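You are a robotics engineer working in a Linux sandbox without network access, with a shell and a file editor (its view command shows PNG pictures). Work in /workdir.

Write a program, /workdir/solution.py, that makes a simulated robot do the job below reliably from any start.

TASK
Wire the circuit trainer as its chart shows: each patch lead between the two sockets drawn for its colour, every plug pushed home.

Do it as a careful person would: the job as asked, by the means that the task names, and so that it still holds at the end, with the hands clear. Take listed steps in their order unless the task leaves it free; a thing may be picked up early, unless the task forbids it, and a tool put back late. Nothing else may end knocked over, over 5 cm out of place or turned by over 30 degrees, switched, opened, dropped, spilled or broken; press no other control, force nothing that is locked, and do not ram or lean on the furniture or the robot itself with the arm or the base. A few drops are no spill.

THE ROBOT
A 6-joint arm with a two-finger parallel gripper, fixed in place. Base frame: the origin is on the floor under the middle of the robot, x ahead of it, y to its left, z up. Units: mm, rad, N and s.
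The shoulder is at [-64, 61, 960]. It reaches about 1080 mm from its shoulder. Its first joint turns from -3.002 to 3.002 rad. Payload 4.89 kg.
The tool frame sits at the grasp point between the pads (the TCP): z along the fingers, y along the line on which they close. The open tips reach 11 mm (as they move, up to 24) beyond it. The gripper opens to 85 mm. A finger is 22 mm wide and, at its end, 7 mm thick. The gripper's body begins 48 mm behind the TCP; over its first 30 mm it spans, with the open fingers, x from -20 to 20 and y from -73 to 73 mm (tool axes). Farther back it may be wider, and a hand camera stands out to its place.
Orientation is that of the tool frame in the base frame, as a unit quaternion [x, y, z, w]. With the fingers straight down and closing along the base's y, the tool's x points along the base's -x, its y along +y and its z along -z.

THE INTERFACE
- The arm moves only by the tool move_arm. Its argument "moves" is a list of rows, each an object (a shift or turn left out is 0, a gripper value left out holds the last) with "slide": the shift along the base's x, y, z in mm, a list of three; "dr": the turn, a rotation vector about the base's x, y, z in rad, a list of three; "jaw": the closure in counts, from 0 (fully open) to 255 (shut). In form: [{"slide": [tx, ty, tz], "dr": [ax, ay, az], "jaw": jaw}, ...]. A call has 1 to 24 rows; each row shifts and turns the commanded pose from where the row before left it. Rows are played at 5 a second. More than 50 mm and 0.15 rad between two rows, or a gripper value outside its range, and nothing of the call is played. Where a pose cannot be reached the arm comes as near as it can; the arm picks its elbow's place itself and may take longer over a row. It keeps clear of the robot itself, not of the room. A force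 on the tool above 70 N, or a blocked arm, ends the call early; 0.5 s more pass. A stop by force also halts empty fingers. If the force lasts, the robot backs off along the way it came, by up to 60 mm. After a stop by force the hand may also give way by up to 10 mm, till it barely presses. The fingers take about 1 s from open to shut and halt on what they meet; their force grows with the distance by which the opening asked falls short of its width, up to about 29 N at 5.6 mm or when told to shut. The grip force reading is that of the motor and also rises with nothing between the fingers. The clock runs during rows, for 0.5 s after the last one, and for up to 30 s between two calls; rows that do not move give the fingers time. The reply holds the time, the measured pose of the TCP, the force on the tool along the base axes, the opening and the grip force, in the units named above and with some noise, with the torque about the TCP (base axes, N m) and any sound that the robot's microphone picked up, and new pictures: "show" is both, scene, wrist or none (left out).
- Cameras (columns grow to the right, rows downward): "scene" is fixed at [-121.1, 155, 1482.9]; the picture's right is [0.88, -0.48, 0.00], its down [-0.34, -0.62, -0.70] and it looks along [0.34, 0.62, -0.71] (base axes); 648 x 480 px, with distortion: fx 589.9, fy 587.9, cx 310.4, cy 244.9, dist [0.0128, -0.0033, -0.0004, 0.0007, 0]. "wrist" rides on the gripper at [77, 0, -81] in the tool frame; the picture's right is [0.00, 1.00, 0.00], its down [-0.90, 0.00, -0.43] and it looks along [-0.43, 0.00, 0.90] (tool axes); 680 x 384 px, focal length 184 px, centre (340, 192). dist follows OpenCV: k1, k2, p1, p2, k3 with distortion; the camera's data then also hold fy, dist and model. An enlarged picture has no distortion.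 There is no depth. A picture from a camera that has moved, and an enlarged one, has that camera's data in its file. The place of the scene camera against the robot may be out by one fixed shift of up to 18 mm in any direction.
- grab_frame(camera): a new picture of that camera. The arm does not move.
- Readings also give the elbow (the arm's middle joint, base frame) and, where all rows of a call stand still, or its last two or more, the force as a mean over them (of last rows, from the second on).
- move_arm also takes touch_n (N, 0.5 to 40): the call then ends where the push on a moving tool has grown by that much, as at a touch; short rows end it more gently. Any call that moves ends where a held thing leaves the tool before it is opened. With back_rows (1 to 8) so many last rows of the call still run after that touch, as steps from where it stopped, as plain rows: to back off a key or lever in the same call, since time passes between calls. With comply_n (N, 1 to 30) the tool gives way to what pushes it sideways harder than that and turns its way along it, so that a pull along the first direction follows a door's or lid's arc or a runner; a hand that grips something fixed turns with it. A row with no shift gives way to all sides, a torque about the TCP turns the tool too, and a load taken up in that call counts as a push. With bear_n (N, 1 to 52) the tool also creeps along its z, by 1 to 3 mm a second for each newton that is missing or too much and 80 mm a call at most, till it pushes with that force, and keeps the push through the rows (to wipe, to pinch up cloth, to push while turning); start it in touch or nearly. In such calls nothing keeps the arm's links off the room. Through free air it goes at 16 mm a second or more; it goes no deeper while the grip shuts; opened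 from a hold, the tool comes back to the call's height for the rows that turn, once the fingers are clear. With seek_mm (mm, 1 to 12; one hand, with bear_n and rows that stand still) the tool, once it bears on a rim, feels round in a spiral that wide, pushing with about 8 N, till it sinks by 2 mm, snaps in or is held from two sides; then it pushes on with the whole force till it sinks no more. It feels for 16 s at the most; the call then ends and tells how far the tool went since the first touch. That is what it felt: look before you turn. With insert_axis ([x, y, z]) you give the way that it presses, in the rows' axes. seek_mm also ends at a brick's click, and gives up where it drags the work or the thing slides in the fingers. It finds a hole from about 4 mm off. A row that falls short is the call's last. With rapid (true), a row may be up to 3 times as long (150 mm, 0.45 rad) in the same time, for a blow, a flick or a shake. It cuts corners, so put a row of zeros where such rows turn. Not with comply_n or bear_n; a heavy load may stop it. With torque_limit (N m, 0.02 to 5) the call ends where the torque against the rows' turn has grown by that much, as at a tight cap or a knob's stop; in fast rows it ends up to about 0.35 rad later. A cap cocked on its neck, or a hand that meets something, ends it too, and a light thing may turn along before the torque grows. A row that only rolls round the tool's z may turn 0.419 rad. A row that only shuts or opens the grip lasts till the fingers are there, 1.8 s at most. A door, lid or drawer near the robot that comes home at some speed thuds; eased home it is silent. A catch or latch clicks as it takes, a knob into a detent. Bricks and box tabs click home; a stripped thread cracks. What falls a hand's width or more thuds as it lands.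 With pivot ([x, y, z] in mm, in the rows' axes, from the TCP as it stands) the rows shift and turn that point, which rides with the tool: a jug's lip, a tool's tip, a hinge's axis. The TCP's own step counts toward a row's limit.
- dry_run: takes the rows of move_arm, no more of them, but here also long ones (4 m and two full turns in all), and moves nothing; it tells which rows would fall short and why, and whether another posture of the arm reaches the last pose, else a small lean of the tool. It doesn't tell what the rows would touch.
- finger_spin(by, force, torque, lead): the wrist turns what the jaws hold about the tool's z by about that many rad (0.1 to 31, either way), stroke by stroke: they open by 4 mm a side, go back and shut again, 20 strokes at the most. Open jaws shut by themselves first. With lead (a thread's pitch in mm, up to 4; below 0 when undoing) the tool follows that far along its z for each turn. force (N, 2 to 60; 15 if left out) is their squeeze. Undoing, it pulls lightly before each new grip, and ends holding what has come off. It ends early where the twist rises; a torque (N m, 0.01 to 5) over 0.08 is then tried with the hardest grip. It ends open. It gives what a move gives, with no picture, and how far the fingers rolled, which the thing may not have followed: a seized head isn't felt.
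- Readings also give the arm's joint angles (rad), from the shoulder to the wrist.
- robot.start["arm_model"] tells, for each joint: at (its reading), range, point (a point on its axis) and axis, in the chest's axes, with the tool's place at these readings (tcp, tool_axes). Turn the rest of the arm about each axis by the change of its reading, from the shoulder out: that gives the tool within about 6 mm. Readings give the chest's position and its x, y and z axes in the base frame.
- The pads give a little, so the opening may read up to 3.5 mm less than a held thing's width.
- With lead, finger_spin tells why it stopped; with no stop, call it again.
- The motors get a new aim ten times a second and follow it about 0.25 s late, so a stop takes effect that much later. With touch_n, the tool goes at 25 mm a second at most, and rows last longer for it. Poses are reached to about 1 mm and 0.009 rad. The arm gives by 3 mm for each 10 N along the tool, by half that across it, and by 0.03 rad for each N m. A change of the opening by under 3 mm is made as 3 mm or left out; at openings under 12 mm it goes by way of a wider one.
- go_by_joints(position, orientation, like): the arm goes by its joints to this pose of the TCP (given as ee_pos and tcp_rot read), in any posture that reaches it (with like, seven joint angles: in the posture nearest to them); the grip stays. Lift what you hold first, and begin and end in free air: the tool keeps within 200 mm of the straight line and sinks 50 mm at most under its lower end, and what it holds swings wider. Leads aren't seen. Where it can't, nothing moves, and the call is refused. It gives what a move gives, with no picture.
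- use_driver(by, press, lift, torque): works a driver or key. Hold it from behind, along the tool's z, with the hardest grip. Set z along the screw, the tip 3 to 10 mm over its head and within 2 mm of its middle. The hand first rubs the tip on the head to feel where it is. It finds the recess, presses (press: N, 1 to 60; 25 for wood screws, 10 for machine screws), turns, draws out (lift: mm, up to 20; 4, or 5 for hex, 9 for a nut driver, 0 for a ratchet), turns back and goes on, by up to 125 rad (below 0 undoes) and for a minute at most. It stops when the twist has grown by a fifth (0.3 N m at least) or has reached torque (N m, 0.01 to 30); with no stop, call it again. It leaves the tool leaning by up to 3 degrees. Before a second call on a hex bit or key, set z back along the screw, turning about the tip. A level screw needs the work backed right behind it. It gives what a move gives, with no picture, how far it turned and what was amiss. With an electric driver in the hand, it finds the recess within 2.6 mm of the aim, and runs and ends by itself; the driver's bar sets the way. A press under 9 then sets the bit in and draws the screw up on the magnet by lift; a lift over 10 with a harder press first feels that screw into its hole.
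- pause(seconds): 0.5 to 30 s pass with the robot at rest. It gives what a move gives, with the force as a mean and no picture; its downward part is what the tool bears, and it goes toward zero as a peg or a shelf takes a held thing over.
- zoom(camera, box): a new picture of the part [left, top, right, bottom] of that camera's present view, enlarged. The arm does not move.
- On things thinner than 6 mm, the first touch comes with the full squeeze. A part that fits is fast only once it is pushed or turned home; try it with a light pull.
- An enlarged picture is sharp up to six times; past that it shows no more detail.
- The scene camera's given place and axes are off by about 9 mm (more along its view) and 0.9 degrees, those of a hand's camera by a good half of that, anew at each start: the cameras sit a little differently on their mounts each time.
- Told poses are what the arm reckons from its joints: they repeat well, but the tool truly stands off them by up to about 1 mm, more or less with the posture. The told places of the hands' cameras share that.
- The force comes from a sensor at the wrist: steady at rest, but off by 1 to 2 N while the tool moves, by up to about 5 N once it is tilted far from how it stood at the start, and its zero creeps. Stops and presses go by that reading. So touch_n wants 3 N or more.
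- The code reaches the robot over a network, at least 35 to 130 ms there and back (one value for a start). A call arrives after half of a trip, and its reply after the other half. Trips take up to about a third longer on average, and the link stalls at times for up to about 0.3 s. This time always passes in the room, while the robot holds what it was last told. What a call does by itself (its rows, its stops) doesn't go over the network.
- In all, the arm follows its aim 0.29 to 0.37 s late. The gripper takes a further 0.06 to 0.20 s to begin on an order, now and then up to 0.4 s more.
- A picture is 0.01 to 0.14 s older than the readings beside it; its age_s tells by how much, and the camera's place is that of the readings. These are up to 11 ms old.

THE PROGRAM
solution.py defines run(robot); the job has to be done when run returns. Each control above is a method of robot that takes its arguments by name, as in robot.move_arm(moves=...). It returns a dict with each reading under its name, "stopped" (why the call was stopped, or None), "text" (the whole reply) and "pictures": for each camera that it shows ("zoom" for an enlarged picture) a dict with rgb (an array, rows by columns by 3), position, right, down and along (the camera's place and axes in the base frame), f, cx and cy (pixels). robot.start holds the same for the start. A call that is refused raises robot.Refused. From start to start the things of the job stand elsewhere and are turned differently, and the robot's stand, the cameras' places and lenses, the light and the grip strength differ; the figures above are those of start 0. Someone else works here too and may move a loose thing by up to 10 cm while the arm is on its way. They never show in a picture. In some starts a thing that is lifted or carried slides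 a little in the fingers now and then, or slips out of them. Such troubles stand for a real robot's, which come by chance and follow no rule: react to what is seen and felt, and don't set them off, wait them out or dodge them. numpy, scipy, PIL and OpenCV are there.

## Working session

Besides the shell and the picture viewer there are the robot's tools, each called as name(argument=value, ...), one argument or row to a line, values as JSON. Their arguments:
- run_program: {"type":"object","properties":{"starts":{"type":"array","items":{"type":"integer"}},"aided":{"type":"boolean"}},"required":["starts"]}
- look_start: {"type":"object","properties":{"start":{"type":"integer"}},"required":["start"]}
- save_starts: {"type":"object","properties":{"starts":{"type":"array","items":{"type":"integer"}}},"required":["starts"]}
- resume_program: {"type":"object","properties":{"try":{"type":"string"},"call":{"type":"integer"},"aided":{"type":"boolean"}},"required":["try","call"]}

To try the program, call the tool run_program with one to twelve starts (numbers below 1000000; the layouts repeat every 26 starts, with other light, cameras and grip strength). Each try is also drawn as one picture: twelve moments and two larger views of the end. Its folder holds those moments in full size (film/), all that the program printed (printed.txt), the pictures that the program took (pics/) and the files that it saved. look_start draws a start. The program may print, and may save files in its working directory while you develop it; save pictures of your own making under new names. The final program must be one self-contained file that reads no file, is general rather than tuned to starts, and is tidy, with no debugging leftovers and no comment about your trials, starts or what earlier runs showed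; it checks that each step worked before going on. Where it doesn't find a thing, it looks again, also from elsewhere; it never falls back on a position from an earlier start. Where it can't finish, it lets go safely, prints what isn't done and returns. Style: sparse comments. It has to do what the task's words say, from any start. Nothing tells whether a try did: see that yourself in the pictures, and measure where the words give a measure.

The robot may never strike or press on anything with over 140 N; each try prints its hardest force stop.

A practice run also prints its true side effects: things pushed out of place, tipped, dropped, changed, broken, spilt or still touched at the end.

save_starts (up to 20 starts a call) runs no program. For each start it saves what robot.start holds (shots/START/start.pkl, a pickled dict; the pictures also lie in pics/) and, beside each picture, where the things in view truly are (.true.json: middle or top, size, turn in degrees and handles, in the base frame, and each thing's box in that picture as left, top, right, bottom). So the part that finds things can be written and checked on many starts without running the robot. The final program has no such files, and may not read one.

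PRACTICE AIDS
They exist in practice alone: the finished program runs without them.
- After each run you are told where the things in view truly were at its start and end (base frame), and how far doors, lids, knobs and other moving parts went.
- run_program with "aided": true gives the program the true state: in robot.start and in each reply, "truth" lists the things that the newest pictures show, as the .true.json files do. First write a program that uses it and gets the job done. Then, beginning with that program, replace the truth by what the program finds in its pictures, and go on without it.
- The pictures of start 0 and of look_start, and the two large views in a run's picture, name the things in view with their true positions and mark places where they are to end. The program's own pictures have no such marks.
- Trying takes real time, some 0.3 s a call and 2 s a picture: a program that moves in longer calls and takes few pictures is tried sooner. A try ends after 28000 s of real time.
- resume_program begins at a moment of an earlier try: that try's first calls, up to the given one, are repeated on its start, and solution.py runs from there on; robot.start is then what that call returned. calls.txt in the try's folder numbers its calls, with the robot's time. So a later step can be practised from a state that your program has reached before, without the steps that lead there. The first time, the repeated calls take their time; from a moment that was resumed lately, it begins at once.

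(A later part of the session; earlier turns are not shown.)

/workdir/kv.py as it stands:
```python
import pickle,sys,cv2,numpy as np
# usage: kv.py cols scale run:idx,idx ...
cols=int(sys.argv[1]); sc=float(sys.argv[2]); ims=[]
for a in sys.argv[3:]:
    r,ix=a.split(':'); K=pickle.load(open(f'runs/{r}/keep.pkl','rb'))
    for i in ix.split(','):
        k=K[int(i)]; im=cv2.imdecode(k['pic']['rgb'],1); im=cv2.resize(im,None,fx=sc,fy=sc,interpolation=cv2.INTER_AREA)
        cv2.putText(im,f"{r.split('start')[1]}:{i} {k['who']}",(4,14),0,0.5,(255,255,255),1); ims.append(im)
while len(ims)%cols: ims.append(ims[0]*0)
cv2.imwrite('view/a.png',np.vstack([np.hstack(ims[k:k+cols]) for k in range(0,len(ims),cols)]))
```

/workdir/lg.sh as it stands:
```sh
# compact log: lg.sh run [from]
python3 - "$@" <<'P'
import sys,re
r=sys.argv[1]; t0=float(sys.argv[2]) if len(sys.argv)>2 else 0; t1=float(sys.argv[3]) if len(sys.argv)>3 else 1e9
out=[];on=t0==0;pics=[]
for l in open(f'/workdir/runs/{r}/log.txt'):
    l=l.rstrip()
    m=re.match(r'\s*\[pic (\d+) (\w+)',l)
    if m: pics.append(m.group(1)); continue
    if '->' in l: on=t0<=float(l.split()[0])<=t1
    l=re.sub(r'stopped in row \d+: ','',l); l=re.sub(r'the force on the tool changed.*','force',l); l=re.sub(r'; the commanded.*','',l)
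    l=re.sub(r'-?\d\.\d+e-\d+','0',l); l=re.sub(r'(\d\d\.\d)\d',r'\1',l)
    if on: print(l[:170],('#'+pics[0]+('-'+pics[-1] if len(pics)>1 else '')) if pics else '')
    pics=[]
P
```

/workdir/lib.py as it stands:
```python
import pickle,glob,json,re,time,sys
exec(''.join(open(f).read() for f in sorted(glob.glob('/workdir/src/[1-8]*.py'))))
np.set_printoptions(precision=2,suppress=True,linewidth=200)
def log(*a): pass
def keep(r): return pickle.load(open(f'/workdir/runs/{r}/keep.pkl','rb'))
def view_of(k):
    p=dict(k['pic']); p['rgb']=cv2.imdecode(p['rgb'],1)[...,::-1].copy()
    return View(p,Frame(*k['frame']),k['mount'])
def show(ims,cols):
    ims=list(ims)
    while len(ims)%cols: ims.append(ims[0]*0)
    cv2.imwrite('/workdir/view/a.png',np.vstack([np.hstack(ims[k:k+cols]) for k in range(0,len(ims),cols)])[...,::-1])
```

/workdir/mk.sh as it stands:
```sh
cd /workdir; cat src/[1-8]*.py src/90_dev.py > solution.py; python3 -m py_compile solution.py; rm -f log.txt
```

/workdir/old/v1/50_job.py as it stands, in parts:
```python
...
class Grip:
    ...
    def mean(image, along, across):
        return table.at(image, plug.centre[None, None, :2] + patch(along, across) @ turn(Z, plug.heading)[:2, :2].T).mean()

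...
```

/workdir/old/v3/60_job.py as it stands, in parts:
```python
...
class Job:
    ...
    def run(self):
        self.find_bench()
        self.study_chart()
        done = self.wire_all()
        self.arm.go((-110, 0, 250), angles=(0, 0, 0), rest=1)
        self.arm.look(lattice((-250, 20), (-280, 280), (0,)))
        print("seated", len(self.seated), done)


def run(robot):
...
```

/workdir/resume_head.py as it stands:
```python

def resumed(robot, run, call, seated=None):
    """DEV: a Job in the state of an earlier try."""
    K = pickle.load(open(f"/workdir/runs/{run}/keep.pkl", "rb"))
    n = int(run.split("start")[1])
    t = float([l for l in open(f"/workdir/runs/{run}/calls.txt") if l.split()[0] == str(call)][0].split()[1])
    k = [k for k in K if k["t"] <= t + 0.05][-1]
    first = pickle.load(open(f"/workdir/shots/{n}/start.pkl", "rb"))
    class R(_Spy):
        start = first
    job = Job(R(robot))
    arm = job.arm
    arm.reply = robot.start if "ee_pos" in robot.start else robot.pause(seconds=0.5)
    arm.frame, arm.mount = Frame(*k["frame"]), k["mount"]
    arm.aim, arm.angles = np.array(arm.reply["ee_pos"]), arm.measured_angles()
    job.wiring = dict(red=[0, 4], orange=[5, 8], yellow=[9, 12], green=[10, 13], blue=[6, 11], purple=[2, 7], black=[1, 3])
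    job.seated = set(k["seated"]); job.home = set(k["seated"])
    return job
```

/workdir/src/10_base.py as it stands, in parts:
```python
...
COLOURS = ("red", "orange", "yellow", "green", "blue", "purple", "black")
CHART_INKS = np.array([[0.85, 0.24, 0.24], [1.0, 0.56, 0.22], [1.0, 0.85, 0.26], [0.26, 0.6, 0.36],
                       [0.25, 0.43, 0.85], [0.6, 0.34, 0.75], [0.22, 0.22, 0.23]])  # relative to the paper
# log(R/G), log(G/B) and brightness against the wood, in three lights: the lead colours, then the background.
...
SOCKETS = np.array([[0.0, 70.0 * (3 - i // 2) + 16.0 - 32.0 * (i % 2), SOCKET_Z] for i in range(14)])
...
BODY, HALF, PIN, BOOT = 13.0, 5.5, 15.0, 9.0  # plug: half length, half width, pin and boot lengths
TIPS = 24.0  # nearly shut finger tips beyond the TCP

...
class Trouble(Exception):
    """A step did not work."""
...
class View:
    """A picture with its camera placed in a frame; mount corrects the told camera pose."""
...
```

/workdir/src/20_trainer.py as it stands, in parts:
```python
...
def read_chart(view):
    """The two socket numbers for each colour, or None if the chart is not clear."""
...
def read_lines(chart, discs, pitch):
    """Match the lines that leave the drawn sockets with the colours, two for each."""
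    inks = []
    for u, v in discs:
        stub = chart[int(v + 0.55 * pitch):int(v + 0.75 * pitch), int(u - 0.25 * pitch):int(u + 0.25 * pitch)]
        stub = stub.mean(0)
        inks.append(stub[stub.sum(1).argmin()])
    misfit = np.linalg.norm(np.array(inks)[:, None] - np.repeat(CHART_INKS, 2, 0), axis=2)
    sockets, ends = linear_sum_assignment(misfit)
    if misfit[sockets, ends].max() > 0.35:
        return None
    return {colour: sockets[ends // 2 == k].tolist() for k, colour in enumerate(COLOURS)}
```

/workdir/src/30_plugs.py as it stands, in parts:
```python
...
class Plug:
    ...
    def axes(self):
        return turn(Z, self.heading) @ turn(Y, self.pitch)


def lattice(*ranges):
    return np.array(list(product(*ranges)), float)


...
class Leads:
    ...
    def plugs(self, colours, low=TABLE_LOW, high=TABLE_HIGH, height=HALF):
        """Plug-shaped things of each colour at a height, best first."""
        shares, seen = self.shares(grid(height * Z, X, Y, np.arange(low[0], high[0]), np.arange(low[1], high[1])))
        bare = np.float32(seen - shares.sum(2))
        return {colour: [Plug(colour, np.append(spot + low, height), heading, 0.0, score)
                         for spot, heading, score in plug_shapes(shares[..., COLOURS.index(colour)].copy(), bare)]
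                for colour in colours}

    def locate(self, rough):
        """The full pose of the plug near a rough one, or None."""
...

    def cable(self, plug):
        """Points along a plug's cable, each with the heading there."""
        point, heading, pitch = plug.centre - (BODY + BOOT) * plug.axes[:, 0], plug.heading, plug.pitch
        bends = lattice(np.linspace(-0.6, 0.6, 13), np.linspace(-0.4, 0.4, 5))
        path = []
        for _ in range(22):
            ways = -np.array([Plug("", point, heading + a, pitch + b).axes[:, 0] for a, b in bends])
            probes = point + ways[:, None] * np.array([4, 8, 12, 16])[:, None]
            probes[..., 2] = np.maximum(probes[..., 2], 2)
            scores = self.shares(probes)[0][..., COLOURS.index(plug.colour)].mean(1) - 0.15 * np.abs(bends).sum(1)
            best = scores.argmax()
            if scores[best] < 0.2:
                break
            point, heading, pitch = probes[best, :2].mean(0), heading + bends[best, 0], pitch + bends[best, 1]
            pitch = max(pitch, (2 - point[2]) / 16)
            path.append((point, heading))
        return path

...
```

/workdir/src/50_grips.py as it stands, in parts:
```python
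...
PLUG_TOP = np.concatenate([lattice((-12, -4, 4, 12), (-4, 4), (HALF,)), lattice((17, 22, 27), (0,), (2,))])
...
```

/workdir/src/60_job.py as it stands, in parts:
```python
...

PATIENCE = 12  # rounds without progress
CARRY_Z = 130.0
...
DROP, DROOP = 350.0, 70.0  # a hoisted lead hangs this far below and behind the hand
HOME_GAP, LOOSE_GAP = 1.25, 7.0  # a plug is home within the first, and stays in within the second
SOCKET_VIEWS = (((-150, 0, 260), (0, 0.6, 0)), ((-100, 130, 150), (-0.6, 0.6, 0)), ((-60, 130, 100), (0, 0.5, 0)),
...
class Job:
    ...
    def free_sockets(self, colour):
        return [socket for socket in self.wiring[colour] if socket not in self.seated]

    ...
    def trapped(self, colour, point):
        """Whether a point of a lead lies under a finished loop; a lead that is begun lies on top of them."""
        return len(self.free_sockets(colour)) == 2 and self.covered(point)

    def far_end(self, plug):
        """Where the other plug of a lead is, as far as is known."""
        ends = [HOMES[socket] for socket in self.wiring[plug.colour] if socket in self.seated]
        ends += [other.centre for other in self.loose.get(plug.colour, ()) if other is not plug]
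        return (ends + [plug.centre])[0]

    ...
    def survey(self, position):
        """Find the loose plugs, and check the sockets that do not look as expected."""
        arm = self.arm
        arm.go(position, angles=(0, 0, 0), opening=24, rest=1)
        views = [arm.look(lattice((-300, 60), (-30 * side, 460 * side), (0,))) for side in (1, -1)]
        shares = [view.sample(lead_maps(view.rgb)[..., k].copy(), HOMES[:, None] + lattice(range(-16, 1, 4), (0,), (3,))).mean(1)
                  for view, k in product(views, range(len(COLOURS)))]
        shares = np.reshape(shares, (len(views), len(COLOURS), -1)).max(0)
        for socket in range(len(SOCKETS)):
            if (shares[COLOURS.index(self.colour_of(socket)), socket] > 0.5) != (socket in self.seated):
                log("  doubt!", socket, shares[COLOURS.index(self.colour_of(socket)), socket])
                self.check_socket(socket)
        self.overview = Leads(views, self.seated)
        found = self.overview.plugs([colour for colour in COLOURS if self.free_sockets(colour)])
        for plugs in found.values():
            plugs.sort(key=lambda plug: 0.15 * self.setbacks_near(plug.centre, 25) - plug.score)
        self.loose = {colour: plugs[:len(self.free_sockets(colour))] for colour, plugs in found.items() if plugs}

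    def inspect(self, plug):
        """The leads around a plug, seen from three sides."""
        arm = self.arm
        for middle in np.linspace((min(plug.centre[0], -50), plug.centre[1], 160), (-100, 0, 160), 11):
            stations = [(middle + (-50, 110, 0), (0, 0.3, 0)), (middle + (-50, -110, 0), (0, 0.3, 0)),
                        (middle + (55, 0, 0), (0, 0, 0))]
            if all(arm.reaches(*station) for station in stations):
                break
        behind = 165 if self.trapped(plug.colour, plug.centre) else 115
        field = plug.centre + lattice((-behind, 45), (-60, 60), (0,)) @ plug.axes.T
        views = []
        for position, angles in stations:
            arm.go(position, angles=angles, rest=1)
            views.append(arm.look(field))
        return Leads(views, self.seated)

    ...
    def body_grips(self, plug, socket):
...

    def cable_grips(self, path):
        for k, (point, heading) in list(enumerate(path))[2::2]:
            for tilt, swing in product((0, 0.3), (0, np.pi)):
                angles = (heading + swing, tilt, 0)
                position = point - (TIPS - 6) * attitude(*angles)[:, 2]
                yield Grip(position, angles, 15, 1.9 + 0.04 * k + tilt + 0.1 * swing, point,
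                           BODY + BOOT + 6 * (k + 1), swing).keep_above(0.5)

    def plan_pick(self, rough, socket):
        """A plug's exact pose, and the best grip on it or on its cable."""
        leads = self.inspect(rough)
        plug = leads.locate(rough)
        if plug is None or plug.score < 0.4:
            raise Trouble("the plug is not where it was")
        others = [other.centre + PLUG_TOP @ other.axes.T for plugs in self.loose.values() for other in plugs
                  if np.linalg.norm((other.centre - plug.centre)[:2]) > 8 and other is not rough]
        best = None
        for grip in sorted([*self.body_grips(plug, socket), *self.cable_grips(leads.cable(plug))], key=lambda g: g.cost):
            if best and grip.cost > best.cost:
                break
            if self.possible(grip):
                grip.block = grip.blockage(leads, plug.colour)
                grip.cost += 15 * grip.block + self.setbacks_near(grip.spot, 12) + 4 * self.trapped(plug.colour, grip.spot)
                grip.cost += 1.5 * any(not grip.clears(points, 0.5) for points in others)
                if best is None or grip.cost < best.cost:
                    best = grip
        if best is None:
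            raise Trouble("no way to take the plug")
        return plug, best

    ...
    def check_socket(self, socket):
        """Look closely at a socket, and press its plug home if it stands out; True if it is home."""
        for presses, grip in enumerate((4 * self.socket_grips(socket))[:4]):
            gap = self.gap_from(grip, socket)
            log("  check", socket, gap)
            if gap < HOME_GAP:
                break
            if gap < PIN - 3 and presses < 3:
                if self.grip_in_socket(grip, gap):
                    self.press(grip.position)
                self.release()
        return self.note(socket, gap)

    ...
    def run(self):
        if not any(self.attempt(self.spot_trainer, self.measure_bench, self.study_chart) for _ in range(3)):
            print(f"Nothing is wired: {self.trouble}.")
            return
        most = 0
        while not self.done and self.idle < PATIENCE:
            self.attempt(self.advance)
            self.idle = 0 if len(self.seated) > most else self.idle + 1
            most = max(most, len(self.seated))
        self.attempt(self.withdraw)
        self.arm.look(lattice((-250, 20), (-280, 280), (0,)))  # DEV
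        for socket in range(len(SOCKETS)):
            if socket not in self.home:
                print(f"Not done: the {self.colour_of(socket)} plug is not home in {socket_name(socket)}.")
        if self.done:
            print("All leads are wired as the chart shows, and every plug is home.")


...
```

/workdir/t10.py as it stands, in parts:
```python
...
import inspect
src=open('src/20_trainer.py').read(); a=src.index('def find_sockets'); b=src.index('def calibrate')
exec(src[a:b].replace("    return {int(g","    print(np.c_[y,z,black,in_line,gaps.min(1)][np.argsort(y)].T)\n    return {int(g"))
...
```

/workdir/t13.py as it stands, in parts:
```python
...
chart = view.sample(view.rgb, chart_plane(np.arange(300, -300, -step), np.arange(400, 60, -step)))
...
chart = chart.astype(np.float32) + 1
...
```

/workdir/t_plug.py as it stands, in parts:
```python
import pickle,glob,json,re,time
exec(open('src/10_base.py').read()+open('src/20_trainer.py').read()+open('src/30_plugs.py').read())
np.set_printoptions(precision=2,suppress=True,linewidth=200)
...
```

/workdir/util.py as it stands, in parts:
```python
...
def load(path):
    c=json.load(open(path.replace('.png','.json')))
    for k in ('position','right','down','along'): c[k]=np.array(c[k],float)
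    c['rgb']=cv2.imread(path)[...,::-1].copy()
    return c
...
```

View /workdir/view/a.png

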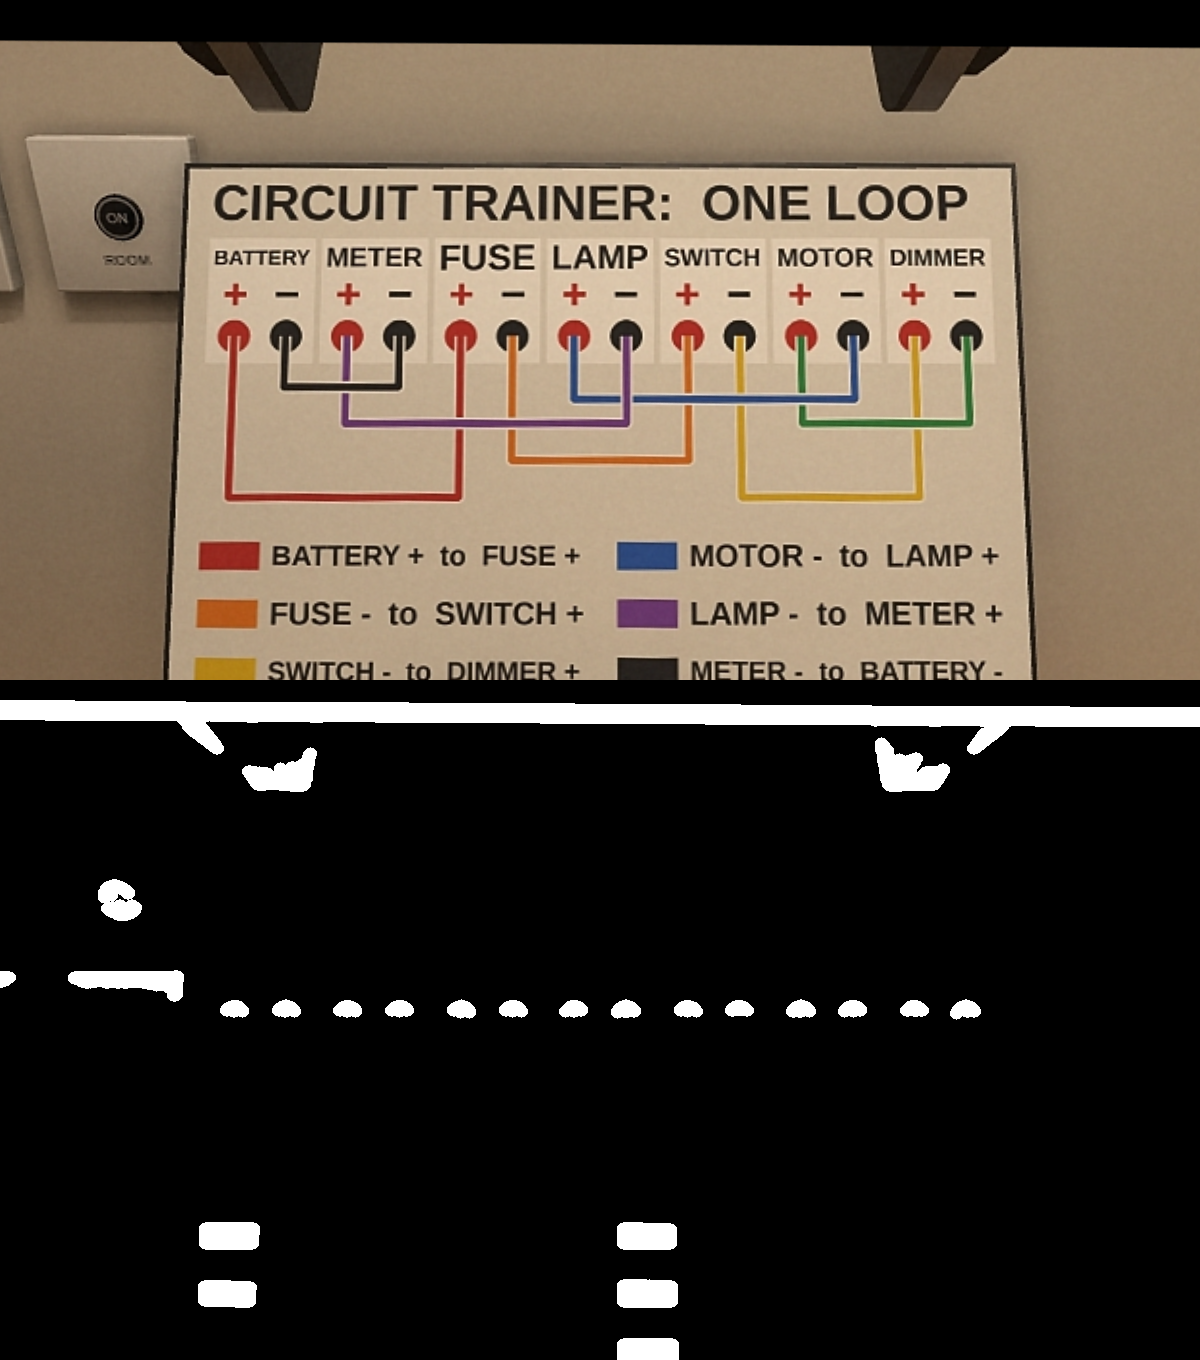

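```bash
cd /workdir && cat > t14.py <<'P'
from lib import *
import lib,os
ALL=[]
def rl(chart, discs, pitch):
    inks = []
    for u, v in discs:
        stub = chart[int(v + 0.55 * pitch):int(v + 0.75 * pitch), int(u - 0.25 * pitch):int(u + 0.25 * pitch)]
        stub = stub.mean(0)
        inks.append(stub[stub.sum(1).argmin()])
    ALL.append((chart,discs,pitch,np.array(inks)))
    return 1
lib.read_lines=rl
rs=[r for r in sorted(os.listdir('runs')) if r[:3] in('017','020','021') and os.path.exists(f'runs/{r}/keep.pkl')]
truth=np.zeros(14,int)
for k,c in enumerate(COLOURS): truth[dict(red=[0, 4], orange=[5, 8], yellow=[9, 12], green=[10, 13], blue=[6, 11], purple=[2, 7], black=[1, 3])[c]]=k
out=[]
for r in rs:
    for i,k in enumerate(keep(r)[:12]):
        if k['who']=='study_chart':
            if read_chart(view_of(k)):
                ch,d,p,inks=ALL[-1]; out.append((r,i,view_of(k),d,p))
                if i==6: print(r,i,round(float(np.linalg.norm(inks-CHART_INKS[truth],axis=1).max()),2),end=' | ')
                if r=='021_start51' and i==6: print(); print(inks)
            else: print(r,i,'no row')
pickle.dump([(r,i,v.picture,v.position,v.axes) for r,i,v,d,p in out],open('/tmp/charts.pkl','wb'))
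P
python3 t14.py
```

```text
017_start26 6 0.28 | 017_start28 6 0.24 | 017_start33 6 0.27 | 017_start36 6 0.23 | 017_start39 6 0.26 | 017_start49 6 0.28 | 017_start50 6 0.21 | 020_start33 6 0.25 | 020_start39 6 0.26 | 020_start44 6 0.26 | 020_start47 6 0.25 | 020_start49 6 0.26 | 020_start50 6 0.23 | 021_start32 6 0.24 | 021_start37 6 0.26 | 021_start38 6 0.25 | 021_start40 6 0.24 | 021_start42 6 0.27 | 021_start45 6 0.21 | 021_start51 6 0.38 | 
[[0.6  0.19 0.14]
 [0.11 0.09 0.04]
 [0.42 0.24 0.49]
 [0.11 0.09 0.05]
 [0.61 0.2  0.16]
 [0.76 0.44 0.16]
 [0.19 0.31 0.55]
 [0.42 0.24 0.48]
 [0.75 0.46 0.2 ]
 [0.79 0.64 0.2 ]
 [0.22 0.41 0.21]
 [0.18 0.28 0.51]
 [0.81 0.69 0.2 ]
 [0.22 0.44 0.22]]
```

```bash
cd /workdir && cat >> t14.py <<'P'
print()
A=np.array([a[3] for a in ALL]); ref=CHART_INKS[truth]
B=A*ref.mean(0)/A.mean(1,keepdims=True)
print('gain',np.sort(np.linalg.norm(B-ref,axis=2).max(1))[[0,len(B)//2,-3,-2,-1]])
new=np.array([B[:,truth==k].mean((0,1)) for k in range(7)]); print(new)
B=A*new.mean(0)/A.mean(1,keepdims=True)
print('gain+new',np.sort(np.linalg.norm(B-new[truth],axis=2).max(1))[[0,len(B)//2,-3,-2,-1]])
D=np.linalg.norm(B[:,:,None]-new,axis=3); D[:,np.arange(14),truth]=9; print('nearest wrong',D.min())
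P
python3 t14.py | tail -10
```

```text
gain [0.09 0.16 0.3  0.3  0.3 ]
[[0.77 0.29 0.28]
 [0.96 0.57 0.32]
 [1.02 0.82 0.36]
 [0.34 0.59 0.38]
 [0.31 0.41 0.72]
 [0.55 0.35 0.65]
 [0.22 0.2  0.19]]
gain+new [0.03 0.08 0.2  0.21 0.24]
nearest wrong 0.14628464645407097
```

```bash
cd /workdir && cat >> t14.py <<'P'
Zs=(A-A.mean(1,keepdims=True))/A.std(1,keepdims=True)
for name,R_ in (('old',CHART_INKS),('new',new)):
    B=Zs*R_.std(0)+R_.mean(0)
    D=np.linalg.norm(B[:,:,None]-R_,axis=3); own=D[:,np.arange(14),truth].copy(); D[:,np.arange(14),truth]=9
    print(name,'z',np.sort(own.max(1))[[0,len(B)//2,-3,-2,-1]],'margin',(D.min(2)-own).min())
P
python3 t14.py | tail -2
```

```text
old z [0.11 0.16 0.2  0.2  0.21] margin 0.11502714140664447
new z [0.02 0.04 0.09 0.09 0.13] margin 0.10399563115570307
```

```bash
cd /workdir && cat > ed.py <<'P'
def edit(p,*pairs):
    s=open(p).read()
    for a,b in pairs:
        assert s.count(a)==1,(a,s.count(a))
        s=s.replace(a,b)
    open(p,'w').write(s)
P
python3 - <<'P'
from ed import edit
edit('src/10_base.py',('''CHART_INKS = np.array([[0.85, 0.24, 0.24], [1.0, 0.56, 0.22], [1.0, 0.85, 0.26], [0.26, 0.6, 0.36],
                       [0.25, 0.43, 0.85], [0.6, 0.34, 0.75], [0.22, 0.22, 0.23]])  # relative to the paper''',
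'''CHART_INKS = np.array([[0.77, 0.29, 0.28], [0.96, 0.57, 0.32], [1.0, 0.82, 0.36], [0.34, 0.59, 0.38],
                       [0.31, 0.41, 0.72], [0.55, 0.35, 0.65], [0.22, 0.2, 0.19]])  # relative to the paper'''))
edit('src/20_trainer.py',('''    misfit = np.linalg.norm(np.array(inks)[:, None] - np.repeat(CHART_INKS, 2, 0), axis=2)
''','''    inks = (inks - np.mean(inks, 0)) / (np.std(inks, 0) + 1e-3) * CHART_INKS.std(0) + CHART_INKS.mean(0)
    misfit = np.linalg.norm(inks[:, None] - np.repeat(CHART_INKS, 2, 0), axis=2)
'''),("misfit[sockets, ends].max() > 0.35","misfit[sockets, ends].max() > 0.28"))
P
python3 - <<'P'
from lib import *
T=dict(red=[0, 4], orange=[5, 8], yellow=[9, 12], green=[10, 13], blue=[6, 11], purple=[2, 7], black=[1, 3])
ok=0;C=pickle.load(open('/tmp/charts.pkl','rb'))
for r,i,pic,pos,ax in C:
    v=View(pic); v.position,v.axes=pos,ax
    ok+=read_chart(v)==T
print(ok,len(C))
K=keep('021_start38'); print([(i,K[i]['t'],K[i]['who']) for i in (156,157,167,171,172)])
P
awk '$2>818 && $2<826 || $2>895 && $2<915' runs/021_start38/calls.txt | tr '\n' ';'
```

```text
45 45
[(156, 821.7, 'gap'), (157, 824.2, 'survey'), (167, 869.8, 'gap'), (171, 904.5, 'gap'), (172, 916.1, 'survey')]
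466 819.1 s move_arm;467 819.2 s zoom;468 820.4 s move_arm;469 821.7 s move_arm;470 821.8 s zoom;471 824.2 s move_arm;472 824.3 s zoom;473 824.5 s zoom;520 896.4 s move_arm;521 898.1 s move_arm;522 899.8 s move_arm;523 900.9 s move_arm;524 902.0 s move_arm;525 903.2 s move_arm;526 904.5 s move_arm;527 904.6 s zoom;528 907.4 s move_arm;529 908.9 s move_arm;530 910.6 s move_arm;531 911.6 s move_arm;532 912.7 s move_arm;533 914.0 s move_arm;
```

```bash
cd /workdir && python3 - <<'P'
from ed import edit
edit('src/60_job.py',('''            return
        most = 0
''','''            return
        self.wire_all()

    def wire_all(self):
        most = len(self.seated)
'''))
P
cat > res.sh <<'P'
# res.sh RUN CALL "extra python"
cd /workdir; cat src/[1-8]*.py src/90_dev.py resume_head.py > solution.py
cat >> solution.py <<E
def run(robot):
    try:
        job = resumed(robot, "$1", $2)
        $3
        job.wire_all()
    finally:
        pickle.dump(_KEEP, open("keep.pkl", "wb"))
E
python3 -m py_compile solution.py
P
sh res.sh 021_start38 527 "job.home.discard(9)"
```

```text
(no output)
```

resume_program(
  try="021_start38",
  call=527,
)

```text
start 38: the program ran to its end; ended at 1109 s after 150 calls; force stops 0; side effects: none; picture: runs/023_start38/film.png
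truly, at the start (base frame, mm): red patch lead middle [334.0, 740.0, 742.0]; red patch plug middle [244.0, 798.0, 745.0], turned 47.0 degrees; red patch plug middle [270.0, 826.0, 745.0], turned 47.0 degrees; orange patch lead middle [173.0, 584.0, 742.0]; orange patch plug middle [91.0, 650.0, 745.0], turned 41.0 degrees; orange patch plug middle [120.0, 675.0, 745.0], turned 41.0 degrees; yellow patch lead middle [266.0, 621.0, 742.0]; yellow patch plug middle [174.0, 674.0, 745.0], turned 50.0 degrees; yellow patch plug middle [199.0, 703.0, 745.0], turned 50.0 degrees; green patch lead middle [16.0, 455.0, 742.0]; green patch plug middle [-62.0, 528.0, 745.0], turned 36.0 degrees; green patch plug middle [-31.0, 550.0, 745.0], turned 36.0 degrees; blue patch lead middle [430.0, 711.0, 742.0]; blue patch plug middle [366.0, 795.0, 745.0], turned 28.0 degrees; blue patch plug middle [399.0, 812.0, 745.0], turned 28.0 degrees; purple patch lead middle [251.0, 698.0, 742.0]
truly, at the end (base frame, mm): red patch lead middle [66.0, 579.0, 772.0]; red patch plug middle [49.0, 692.0, 780.0], turned 168.0 degrees; red patch plug middle [-50.0, 593.0, 780.0], turned 45.0 degrees; orange patch lead middle [188.0, 725.0, 787.0]; orange patch plug middle [72.0, 715.0, 780.0], turned 46.0 degrees; orange patch plug middle [149.0, 790.0, 780.0], turned 45.0 degrees; yellow patch lead middle [280.0, 787.0, 762.0]; yellow patch plug middle [171.0, 814.0, 780.0], turned 41.0 degrees; yellow patch plug middle [247.0, 890.0, 780.0], turned 45.0 degrees; green patch lead middle [300.0, 823.0, 765.0]; green patch plug middle [198.0, 840.0, 780.0], turned 45.0 degrees; green patch plug middle [270.0, 913.0, 780.0], turned 40.0 degrees; blue patch lead middle [222.0, 747.0, 773.0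]; blue patch plug middle [220.0, 863.0, 780.0], turned -136.0 degrees; blue patch plug middle [99.0, 741.0, 780.0], turned 45.0 degrees; purple patch lead middle [120.0, 668.0, 796.0]
 TROUBLE the plug is not where it was
 TROUBLE the plug is not where it was
 TROUBLE the plug is not where it was
 TROUBLE the plug is not where it was
All leads are wired as the chart shows, and every plug is home.
```

```bash
cd /workdir && sh lg.sh 023_start38 | grep -v "check .* -0\| check .* 0.0" | head -70
```

```text
911.6 unplug! -> 9 1.75 #0-2
 caught! [-83.5 -85.3 115.6 ] [ 2.62 1.62 -3.2 ] force 
 lay down at -194.0 -85.2 1.5 from [-83.5 -85.3 115.6 ] [ -13. -194. 40.5] 
 caught! [-89.2 -85.3 115.2 ] [ 4.24 2.4 -4.3 ] force 
 yellow None False [-1.5] #3-4
929.9 yellow -> 9 [-104. -184. 5.5] 0 0.30 
 TROUBLE the plug is not where it was #5-7
 yellow None False [-0.5] #8-9
944.1 yellow -> 9 [-112. -194. 5.5] -0.17 0.41 
 TROUBLE the plug is not where it was #10-12
 yellow None False [0.5] #13-14
958.7 yellow -> 9 [-112. -194. 5.5] -0.17 0.41 
 TROUBLE the plug is not where it was #15-17
 yellow None False [-2.5] #18-19
972.3 yellow -> 9 [-92. -62. 5.5] 0.34 0.46 
 TROUBLE the plug is not where it was #20-22
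 yellow None False [-1.5] #23-24
985.3 yellow -> 9 [-92. -62. 5.5] 0.26 0.42 
 plug [-101.5 -63.5 35.2] 0.31 -0.21 0.44 grip [-44.1 -19.9 1.33] [0.71 0. 0. ] 15 2.11 0.00 cable! #25-27
 there 0.98 #28
 gripped 2.9 29.2 [0.26 0.54 0.35] [ 0.28 0.25 -0.48] 
 laying down! 
 lay down at -194.0 -83.4 1.5 from [-125.6 -83.4 130. ] [ -13. -194. 40.5] 
 yellow None False [-5.4] #29-30
1023.5 yellow -> 9 [-188. -74. 5.5] 0.43 0.93 
 plug [-188. -73.2 6.75] 0.44 0.0 0.90 grip [-4.47 -2.15 20.8] [0.45 0.15 0. ] 23 0.05 0 #31-33
 there 0.99 #34
 gripped 10.8 29.0 [0.46 0.93 0.33] [ 0.82 -0.53 -0.32] 
 in hand [ 0.39 -0.45 -0.68] -0.85 1.32 #35
 in hand [ 0.44 -0.45 -1.17] -1.14 1.18 #36-37
 entered [-9.46 -1. -0.39] [-4.81 0.57 1.3 ] 
 pushed [-3.59 -0.79 -0.09] [-28.7 4.27 1.5 ] 
 held gap 4.25 #38
 seated 5.5 ! #39
 check 9 5.0 #40
 pushed [ 0.61 -0.35 0.33] [-19.5 4.59 3.27] 
 check 9 0.25 #41
 check 8 0.75 #52
```

```bash
cd /workdir && python3 kv.py 2 1.0 023_start38:2,4,22,27,30,58
```

```text
(no output)
```

View /workdir/view/a.png

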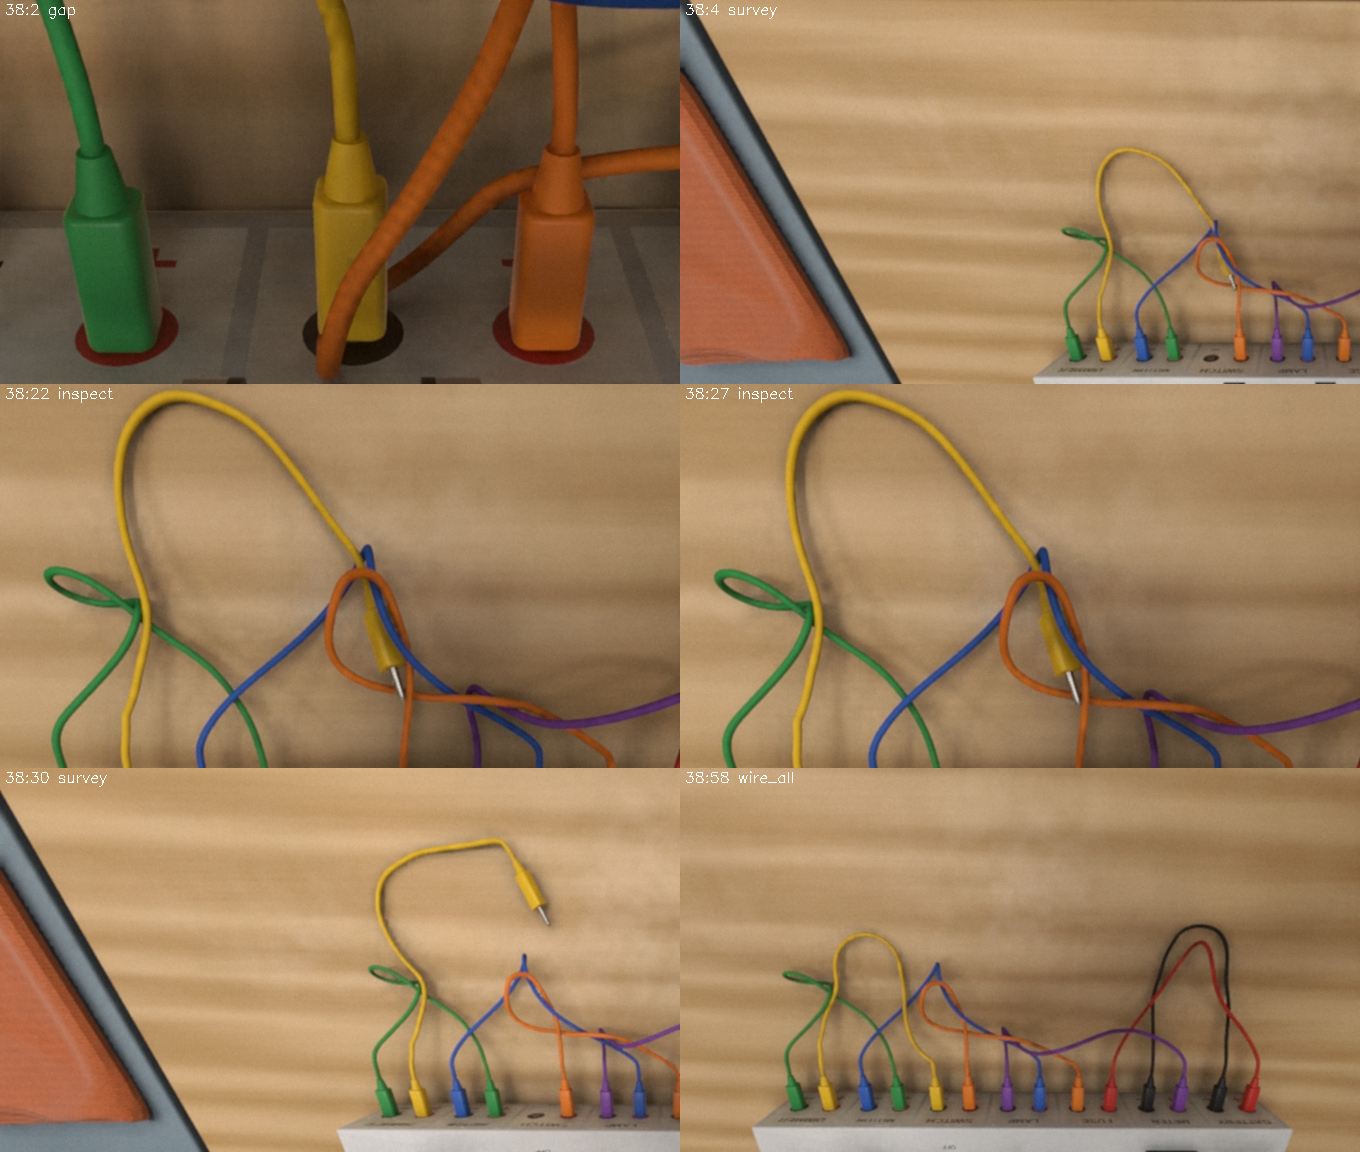

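```bash
cd /workdir && cat runs/02[01]_*/log.txt | awk '$1=="check"{print $3}' | sort -n | uniq -c | tr '\n' ';'; echo; cat runs/02[01]_*/log.txt | awk '$1=="seated"{print $2}' | sort -n | uniq -c | tr '\n' ';'
python3 - <<'P'
from ed import edit
edit('src/30_plugs.py',('''    def cable(self, plug):
        """Points along a plug's cable, each with the heading there."""''','''    def cable(self, plug, count=22):
        """Points 6 mm apart along a plug's cable, each with the heading there."""'''),
("        for _ in range(22):\n","        for _ in range(count):\n"))
edit('src/10_base.py',("TIPS = 24.0","CABLE = 290.0\nTIPS = 24.0"))
edit('src/60_job.py',("PATIENCE = 12 ","PATIENCE = 18 "),
('''HOME_GAP, LOOSE_GAP = 1.25, 7.0  # a plug is home within the first, and stays in within the second''',
'''SNUG_GAP, HOME_GAP, LOOSE_GAP = 0.6, 1.25, 7.0  # within these a plug needs no second push, is home, stays in'''),
('''            if gap < HOME_GAP:
                break
''','''            if gap < (HOME_GAP if presses else SNUG_GAP):
                break
'''),
('''    def inspect(self, plug):
        """The leads around a plug, seen from three sides."""
        arm = self.arm
        for middle in np.linspace((min(plug.centre[0], -50), plug.centre[1], 160), (-100, 0, 160), 11):''',
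'''    def inspect(self, spot, field):
        """The leads in a field of points, seen from three sides of a spot."""
        arm = self.arm
        for middle in np.linspace((min(spot[0], -50), spot[1], 160), (-100, 0, 160), 11):'''),
('''        behind = 165 if self.trapped(plug.colour, plug.centre) else 115
        field = plug.centre + lattice((-behind, 45), (-60, 60), (0,)) @ plug.axes.T
''',''),
('''        self.loose = {colour: plugs[:len(self.free_sockets(colour))] for colour, plugs in found.items() if plugs}
''','''        for colour, plugs in found.items():
            if not plugs and len(self.free_sockets(colour)) == 1:
                plugs.append(Plug(colour, np.array([-180, SOCKETS[self.wiring[colour], 1].mean(), HALF]), 0.0))
        self.loose = {colour: plugs[:len(self.free_sockets(colour))] for colour, plugs in found.items() if plugs}
'''),
('''    def cable_grips(self, path):
''','''    def cable_grips(self, path, skipped=0.0):
        """Grips along a cable whose path begins some way from its loose plug."""
'''),
("BODY + BOOT + 6 * (k + 1), swing)","BODY + BOOT + skipped + 6 * (k + 1), swing)"),
('''        """A plug's exact pose, and the best grip on it or on its cable."""
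        leads = self.inspect(rough)
        plug = leads.locate(rough)
        if plug is None or plug.score < 0.4:
            raise Trouble("the plug is not where it was")
        others = [other.centre + PLUG_TOP @ other.axes.T for plugs in self.loose.values() for other in plugs
                  if np.linalg.norm((other.centre - plug.centre)[:2]) > 8 and other is not rough]
        best = None
        for grip in sorted([*self.body_grips(plug, socket), *self.cable_grips(leads.cable(plug))], key=lambda g: g.cost):
''','''        """A plug's exact pose, and the best grip on it or on its cable."""
        behind = 165 if self.trapped(rough.colour, rough.centre) else 115
        leads = self.inspect(rough.centre, rough.centre + lattice((-behind, 45), (-60, 60), (0,)) @ rough.axes.T)
        plug = leads.locate(rough)
        if plug and plug.score > 0.4:
            grips = [*self.body_grips(plug, socket), *self.cable_grips(leads.cable(plug))]
        elif self.idle and len(self.free_sockets(rough.colour)) == 1:  # follow the lead from its seated end
            plug, seated = rough, Plug(rough.colour, self.far_end(rough), 0.0)
            leads = self.inspect(seated.centre - 110 * X, seated.centre + lattice((-270, 0), (-220, 220), (0,)))
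            path = leads.cable(seated, 45)
            log("  traced!", len(path), path[-1:])
            grips = self.cable_grips([(point, heading + np.pi) for point, heading in path[:15:-1]], CABLE - 6 * len(path))
        else:
            raise Trouble("the plug is not where it was")
        others = [other.centre + PLUG_TOP @ other.axes.T for plugs in self.loose.values() for other in plugs
                  if np.linalg.norm((other.centre - plug.centre)[:2]) > 8 and other is not rough]
        best = None
        for grip in sorted(grips, key=lambda g: g.cost):
'''))
P
awk '$2>924 && $2<932' runs/023_start38/calls.txt | tr '\n' ';'; python3 -c "
from lib import *
print([(k['t'],k['who'],len(k['seated'])) for k in keep('023_start38')[:6]])"
```

```text
      3 -1.0;     25 -0.75;     81 -0.5;    124 -0.25;     79 -0.0;     18 0.25;      3 0.5;      1 1.0;      1 1.75;     17 2.0;     14 2.25;     15 2.5;      5 2.75;      1 4.5;      3 4.75;      2 5.0;      3 5.25;      1 6.0;
      1 -1.25;      4 -1.0;     26 -0.75;     41 -0.5;     49 -0.25;     39 -0.0;      6 0.25;      5 0.5;      1 2.25;      3 4.75;      4 5.0;      2 5.25;      1 6.0;538 925.0 s move_arm;539 927.1 s move_arm;540 928.0 s move_arm;541 929.9 s move_arm;542 930.0 s zoom;543 930.1 s zoom;[(906.8, 'survey', 14), (906.8, 'survey', 14), (911.6, 'gap', 14), (929.9, 'survey', 13), (929.9, 'survey', 13), (934.4, 'inspect', 13)]
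```

```bash
cd /workdir && sh res.sh 023_start38 541 "job.idle = 1"
```

```text
(no output)
```

resume_program(
  try="023_start38",
  call=541,
)

```text
start 38: the program ran to its end; ended at 1065 s after 99 calls; force stops 0; side effects: none; picture: runs/024_start38/film.png
truly, at the start (base frame, mm): red patch lead middle [334.0, 740.0, 742.0]; red patch plug middle [244.0, 798.0, 745.0], turned 47.0 degrees; red patch plug middle [270.0, 826.0, 745.0], turned 47.0 degrees; orange patch lead middle [173.0, 584.0, 742.0]; orange patch plug middle [91.0, 650.0, 745.0], turned 41.0 degrees; orange patch plug middle [120.0, 675.0, 745.0], turned 41.0 degrees; yellow patch lead middle [266.0, 621.0, 742.0]; yellow patch plug middle [174.0, 674.0, 745.0], turned 50.0 degrees; yellow patch plug middle [199.0, 703.0, 745.0], turned 50.0 degrees; green patch lead middle [16.0, 455.0, 742.0]; green patch plug middle [-62.0, 528.0, 745.0], turned 36.0 degrees; green patch plug middle [-31.0, 550.0, 745.0], turned 36.0 degrees; blue patch lead middle [430.0, 711.0, 742.0]; blue patch plug middle [366.0, 795.0, 745.0], turned 28.0 degrees; blue patch plug middle [399.0, 812.0, 745.0], turned 28.0 degrees; purple patch lead middle [251.0, 698.0, 742.0]
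truly, at the end (base frame, mm): red patch lead middle [66.0, 579.0, 772.0]; red patch plug middle [49.0, 692.0, 780.0], turned 168.0 degrees; red patch plug middle [-50.0, 593.0, 780.0], turned 45.0 degrees; orange patch lead middle [187.0, 726.0, 789.0]; orange patch plug middle [72.0, 715.0, 780.0], turned 46.0 degrees; orange patch plug middle [148.0, 791.0, 780.0], turned 45.0 degrees; yellow patch lead middle [280.0, 784.0, 761.0]; yellow patch plug middle [171.0, 814.0, 780.0], turned 45.0 degrees; yellow patch plug middle [247.0, 890.0, 780.0], turned 45.0 degrees; green patch lead middle [300.0, 823.0, 764.0]; green patch plug middle [198.0, 840.0, 780.0], turned 45.0 degrees; green patch plug middle [270.0, 913.0, 780.0], turned 40.0 degrees; blue patch lead middle [222.0, 747.0, 776.0]; blue patch plug middle [220.0, 863.0, 780.0], turned -134.0 degrees; blue patch plug middle [99.0, 741.0, 780.0], turned 45.0 degrees; purple patch lead middle [121.0, 667.0, 796.0]
All leads are wired as the chart shows, and every plug is home.
```

```bash
cd /workdir && R=$(ls runs | tail -1); echo $R; sh lg.sh $R | grep -v "check .* -0\| check .* 0.0" | head -70
```

```text
024_start38
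 yellow None False [-1.4] #0-1
931.0 yellow -> 9 [-110. -184. 5.5] 0.08 0.32 
 traced! 45 [(([-150.7, -87.7, 15.0]), -2.40)] #2-7
 plug [-110. -184. 5.5] 0.08 0.0 0.32 grip [-49.3 89.1 22.8] [0.64 0. 0. ] 15 2.05 0.00 cable! 
 there 0.72 #8
 gripped 2.9 29.0 [0.28 0.47 0.55] [ 0.37 -0.29 0.26] 
 laying down! 
 lay down at -194.0 -94.8 1.5 from [-139.3 -94.8 130. ] [ -13. -194. 40.5] 
 yellow None False [-5.5] #9-10
976.2 yellow -> 9 [-220. -76. 5.5] 0.95 0.99 
 plug [-219. -73.5 7.5] 0.89 0.0 0.85 grip [-3.09 -3.88 20.8] [0.9 0.15 0. ] 23 0.05 0.00 #11-13
 there 0.99 #14
 again! 11.6 
 gripped 11.2 28.7 [0.6 0.5 0.26] [-0.32 -0.86 0.43] 
 in hand [ 1.29 0. -0.82] 1.14 1.28 #15
 in hand [ 0.44 -0.15 -0.26] 1.43 1.18 #16-17
 entered [-8.49 -0.33 0.98] [-2.48 -0.35 -1.1 ] 
 pushed [-0.42 -0.62 1.38] [-18.8 3.58 4.1 ] 
 held gap -0.0 #18
 seated -0.25 #19
 check 8 0.75 #30
 pushed [ 0.85 -0.03 0.33] [-18.1 2.46 1.87] 
```

```bash
cd /workdir && sh mk.sh; cat > sm.py <<'P'
import sys,os,re
# sm.py 025 : one line per try with its odd events
for r in sorted(os.listdir('/workdir/runs')):
    if r[:3] not in sys.argv[1:]: continue
    L=open(f'/workdir/runs/{r}/log.txt').read().split('\n')
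    ev=[];t=''
    for l in L:
        if '->' in l: t=l.split()[0].split('.')[0]+l.split()[1][:3]
        for key,tag in (('cable!','cab'),('caught!','CAUGHT'),('TROUBLE','TR:'+l.strip()[8:24]),('missed!','MISS'),('blocked','blk'),('unfit!','unfit'),('touched at','touch'),('doubt!','DOUBT'),('traced!','TRACE'),('unplug!','UNPLUG'),('STOP','stop')):
            if key in l: ev.append((t,tag))
        if l.strip().startswith('seated') and '!' in l: ev.append((t,'jam'+l.split()[1]))
        if 'laying down' in l and not any(e==(t,'cab') for e in ev): ev.append((t,'lay'))
    out={}
    for t,e in ev: out.setdefault(t,[]).append(e)
    print(r,sum('->' in l for l in L),'; '.join(f"{t} {','.join(e)}" for t,e in out.items()))
P
python3 sm.py 021
```

```text
021_start32 17 330yel jam4.75; 467ora unfit,lay; 625gre jam5.25; 803pur cab; 850pur cab
021_start37 16 461gre lay; 795pur cab
021_start38 15 721yel cab; 824yel jam2.25
021_start40 23 149ora blk,blk,MISS,stop,jam5.0; 591pur lay; 630pur lay,stop,TR:the lead slipped; 669pur lay; 708pur lay; 747pur lay; 788pur lay; 828pur lay; 1044red cab; 1156red unfit,lay
021_start42 16 324gre cab; 751yel cab; 789yel jam5.0
021_start45 16 99yel cab; 758red cab
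021_start51 0  TR:the chart could ,TR:the chart could ,TR:the chart could 
021_start55 15 100bla lay,CAUGHT; 142bla jam5.0
```

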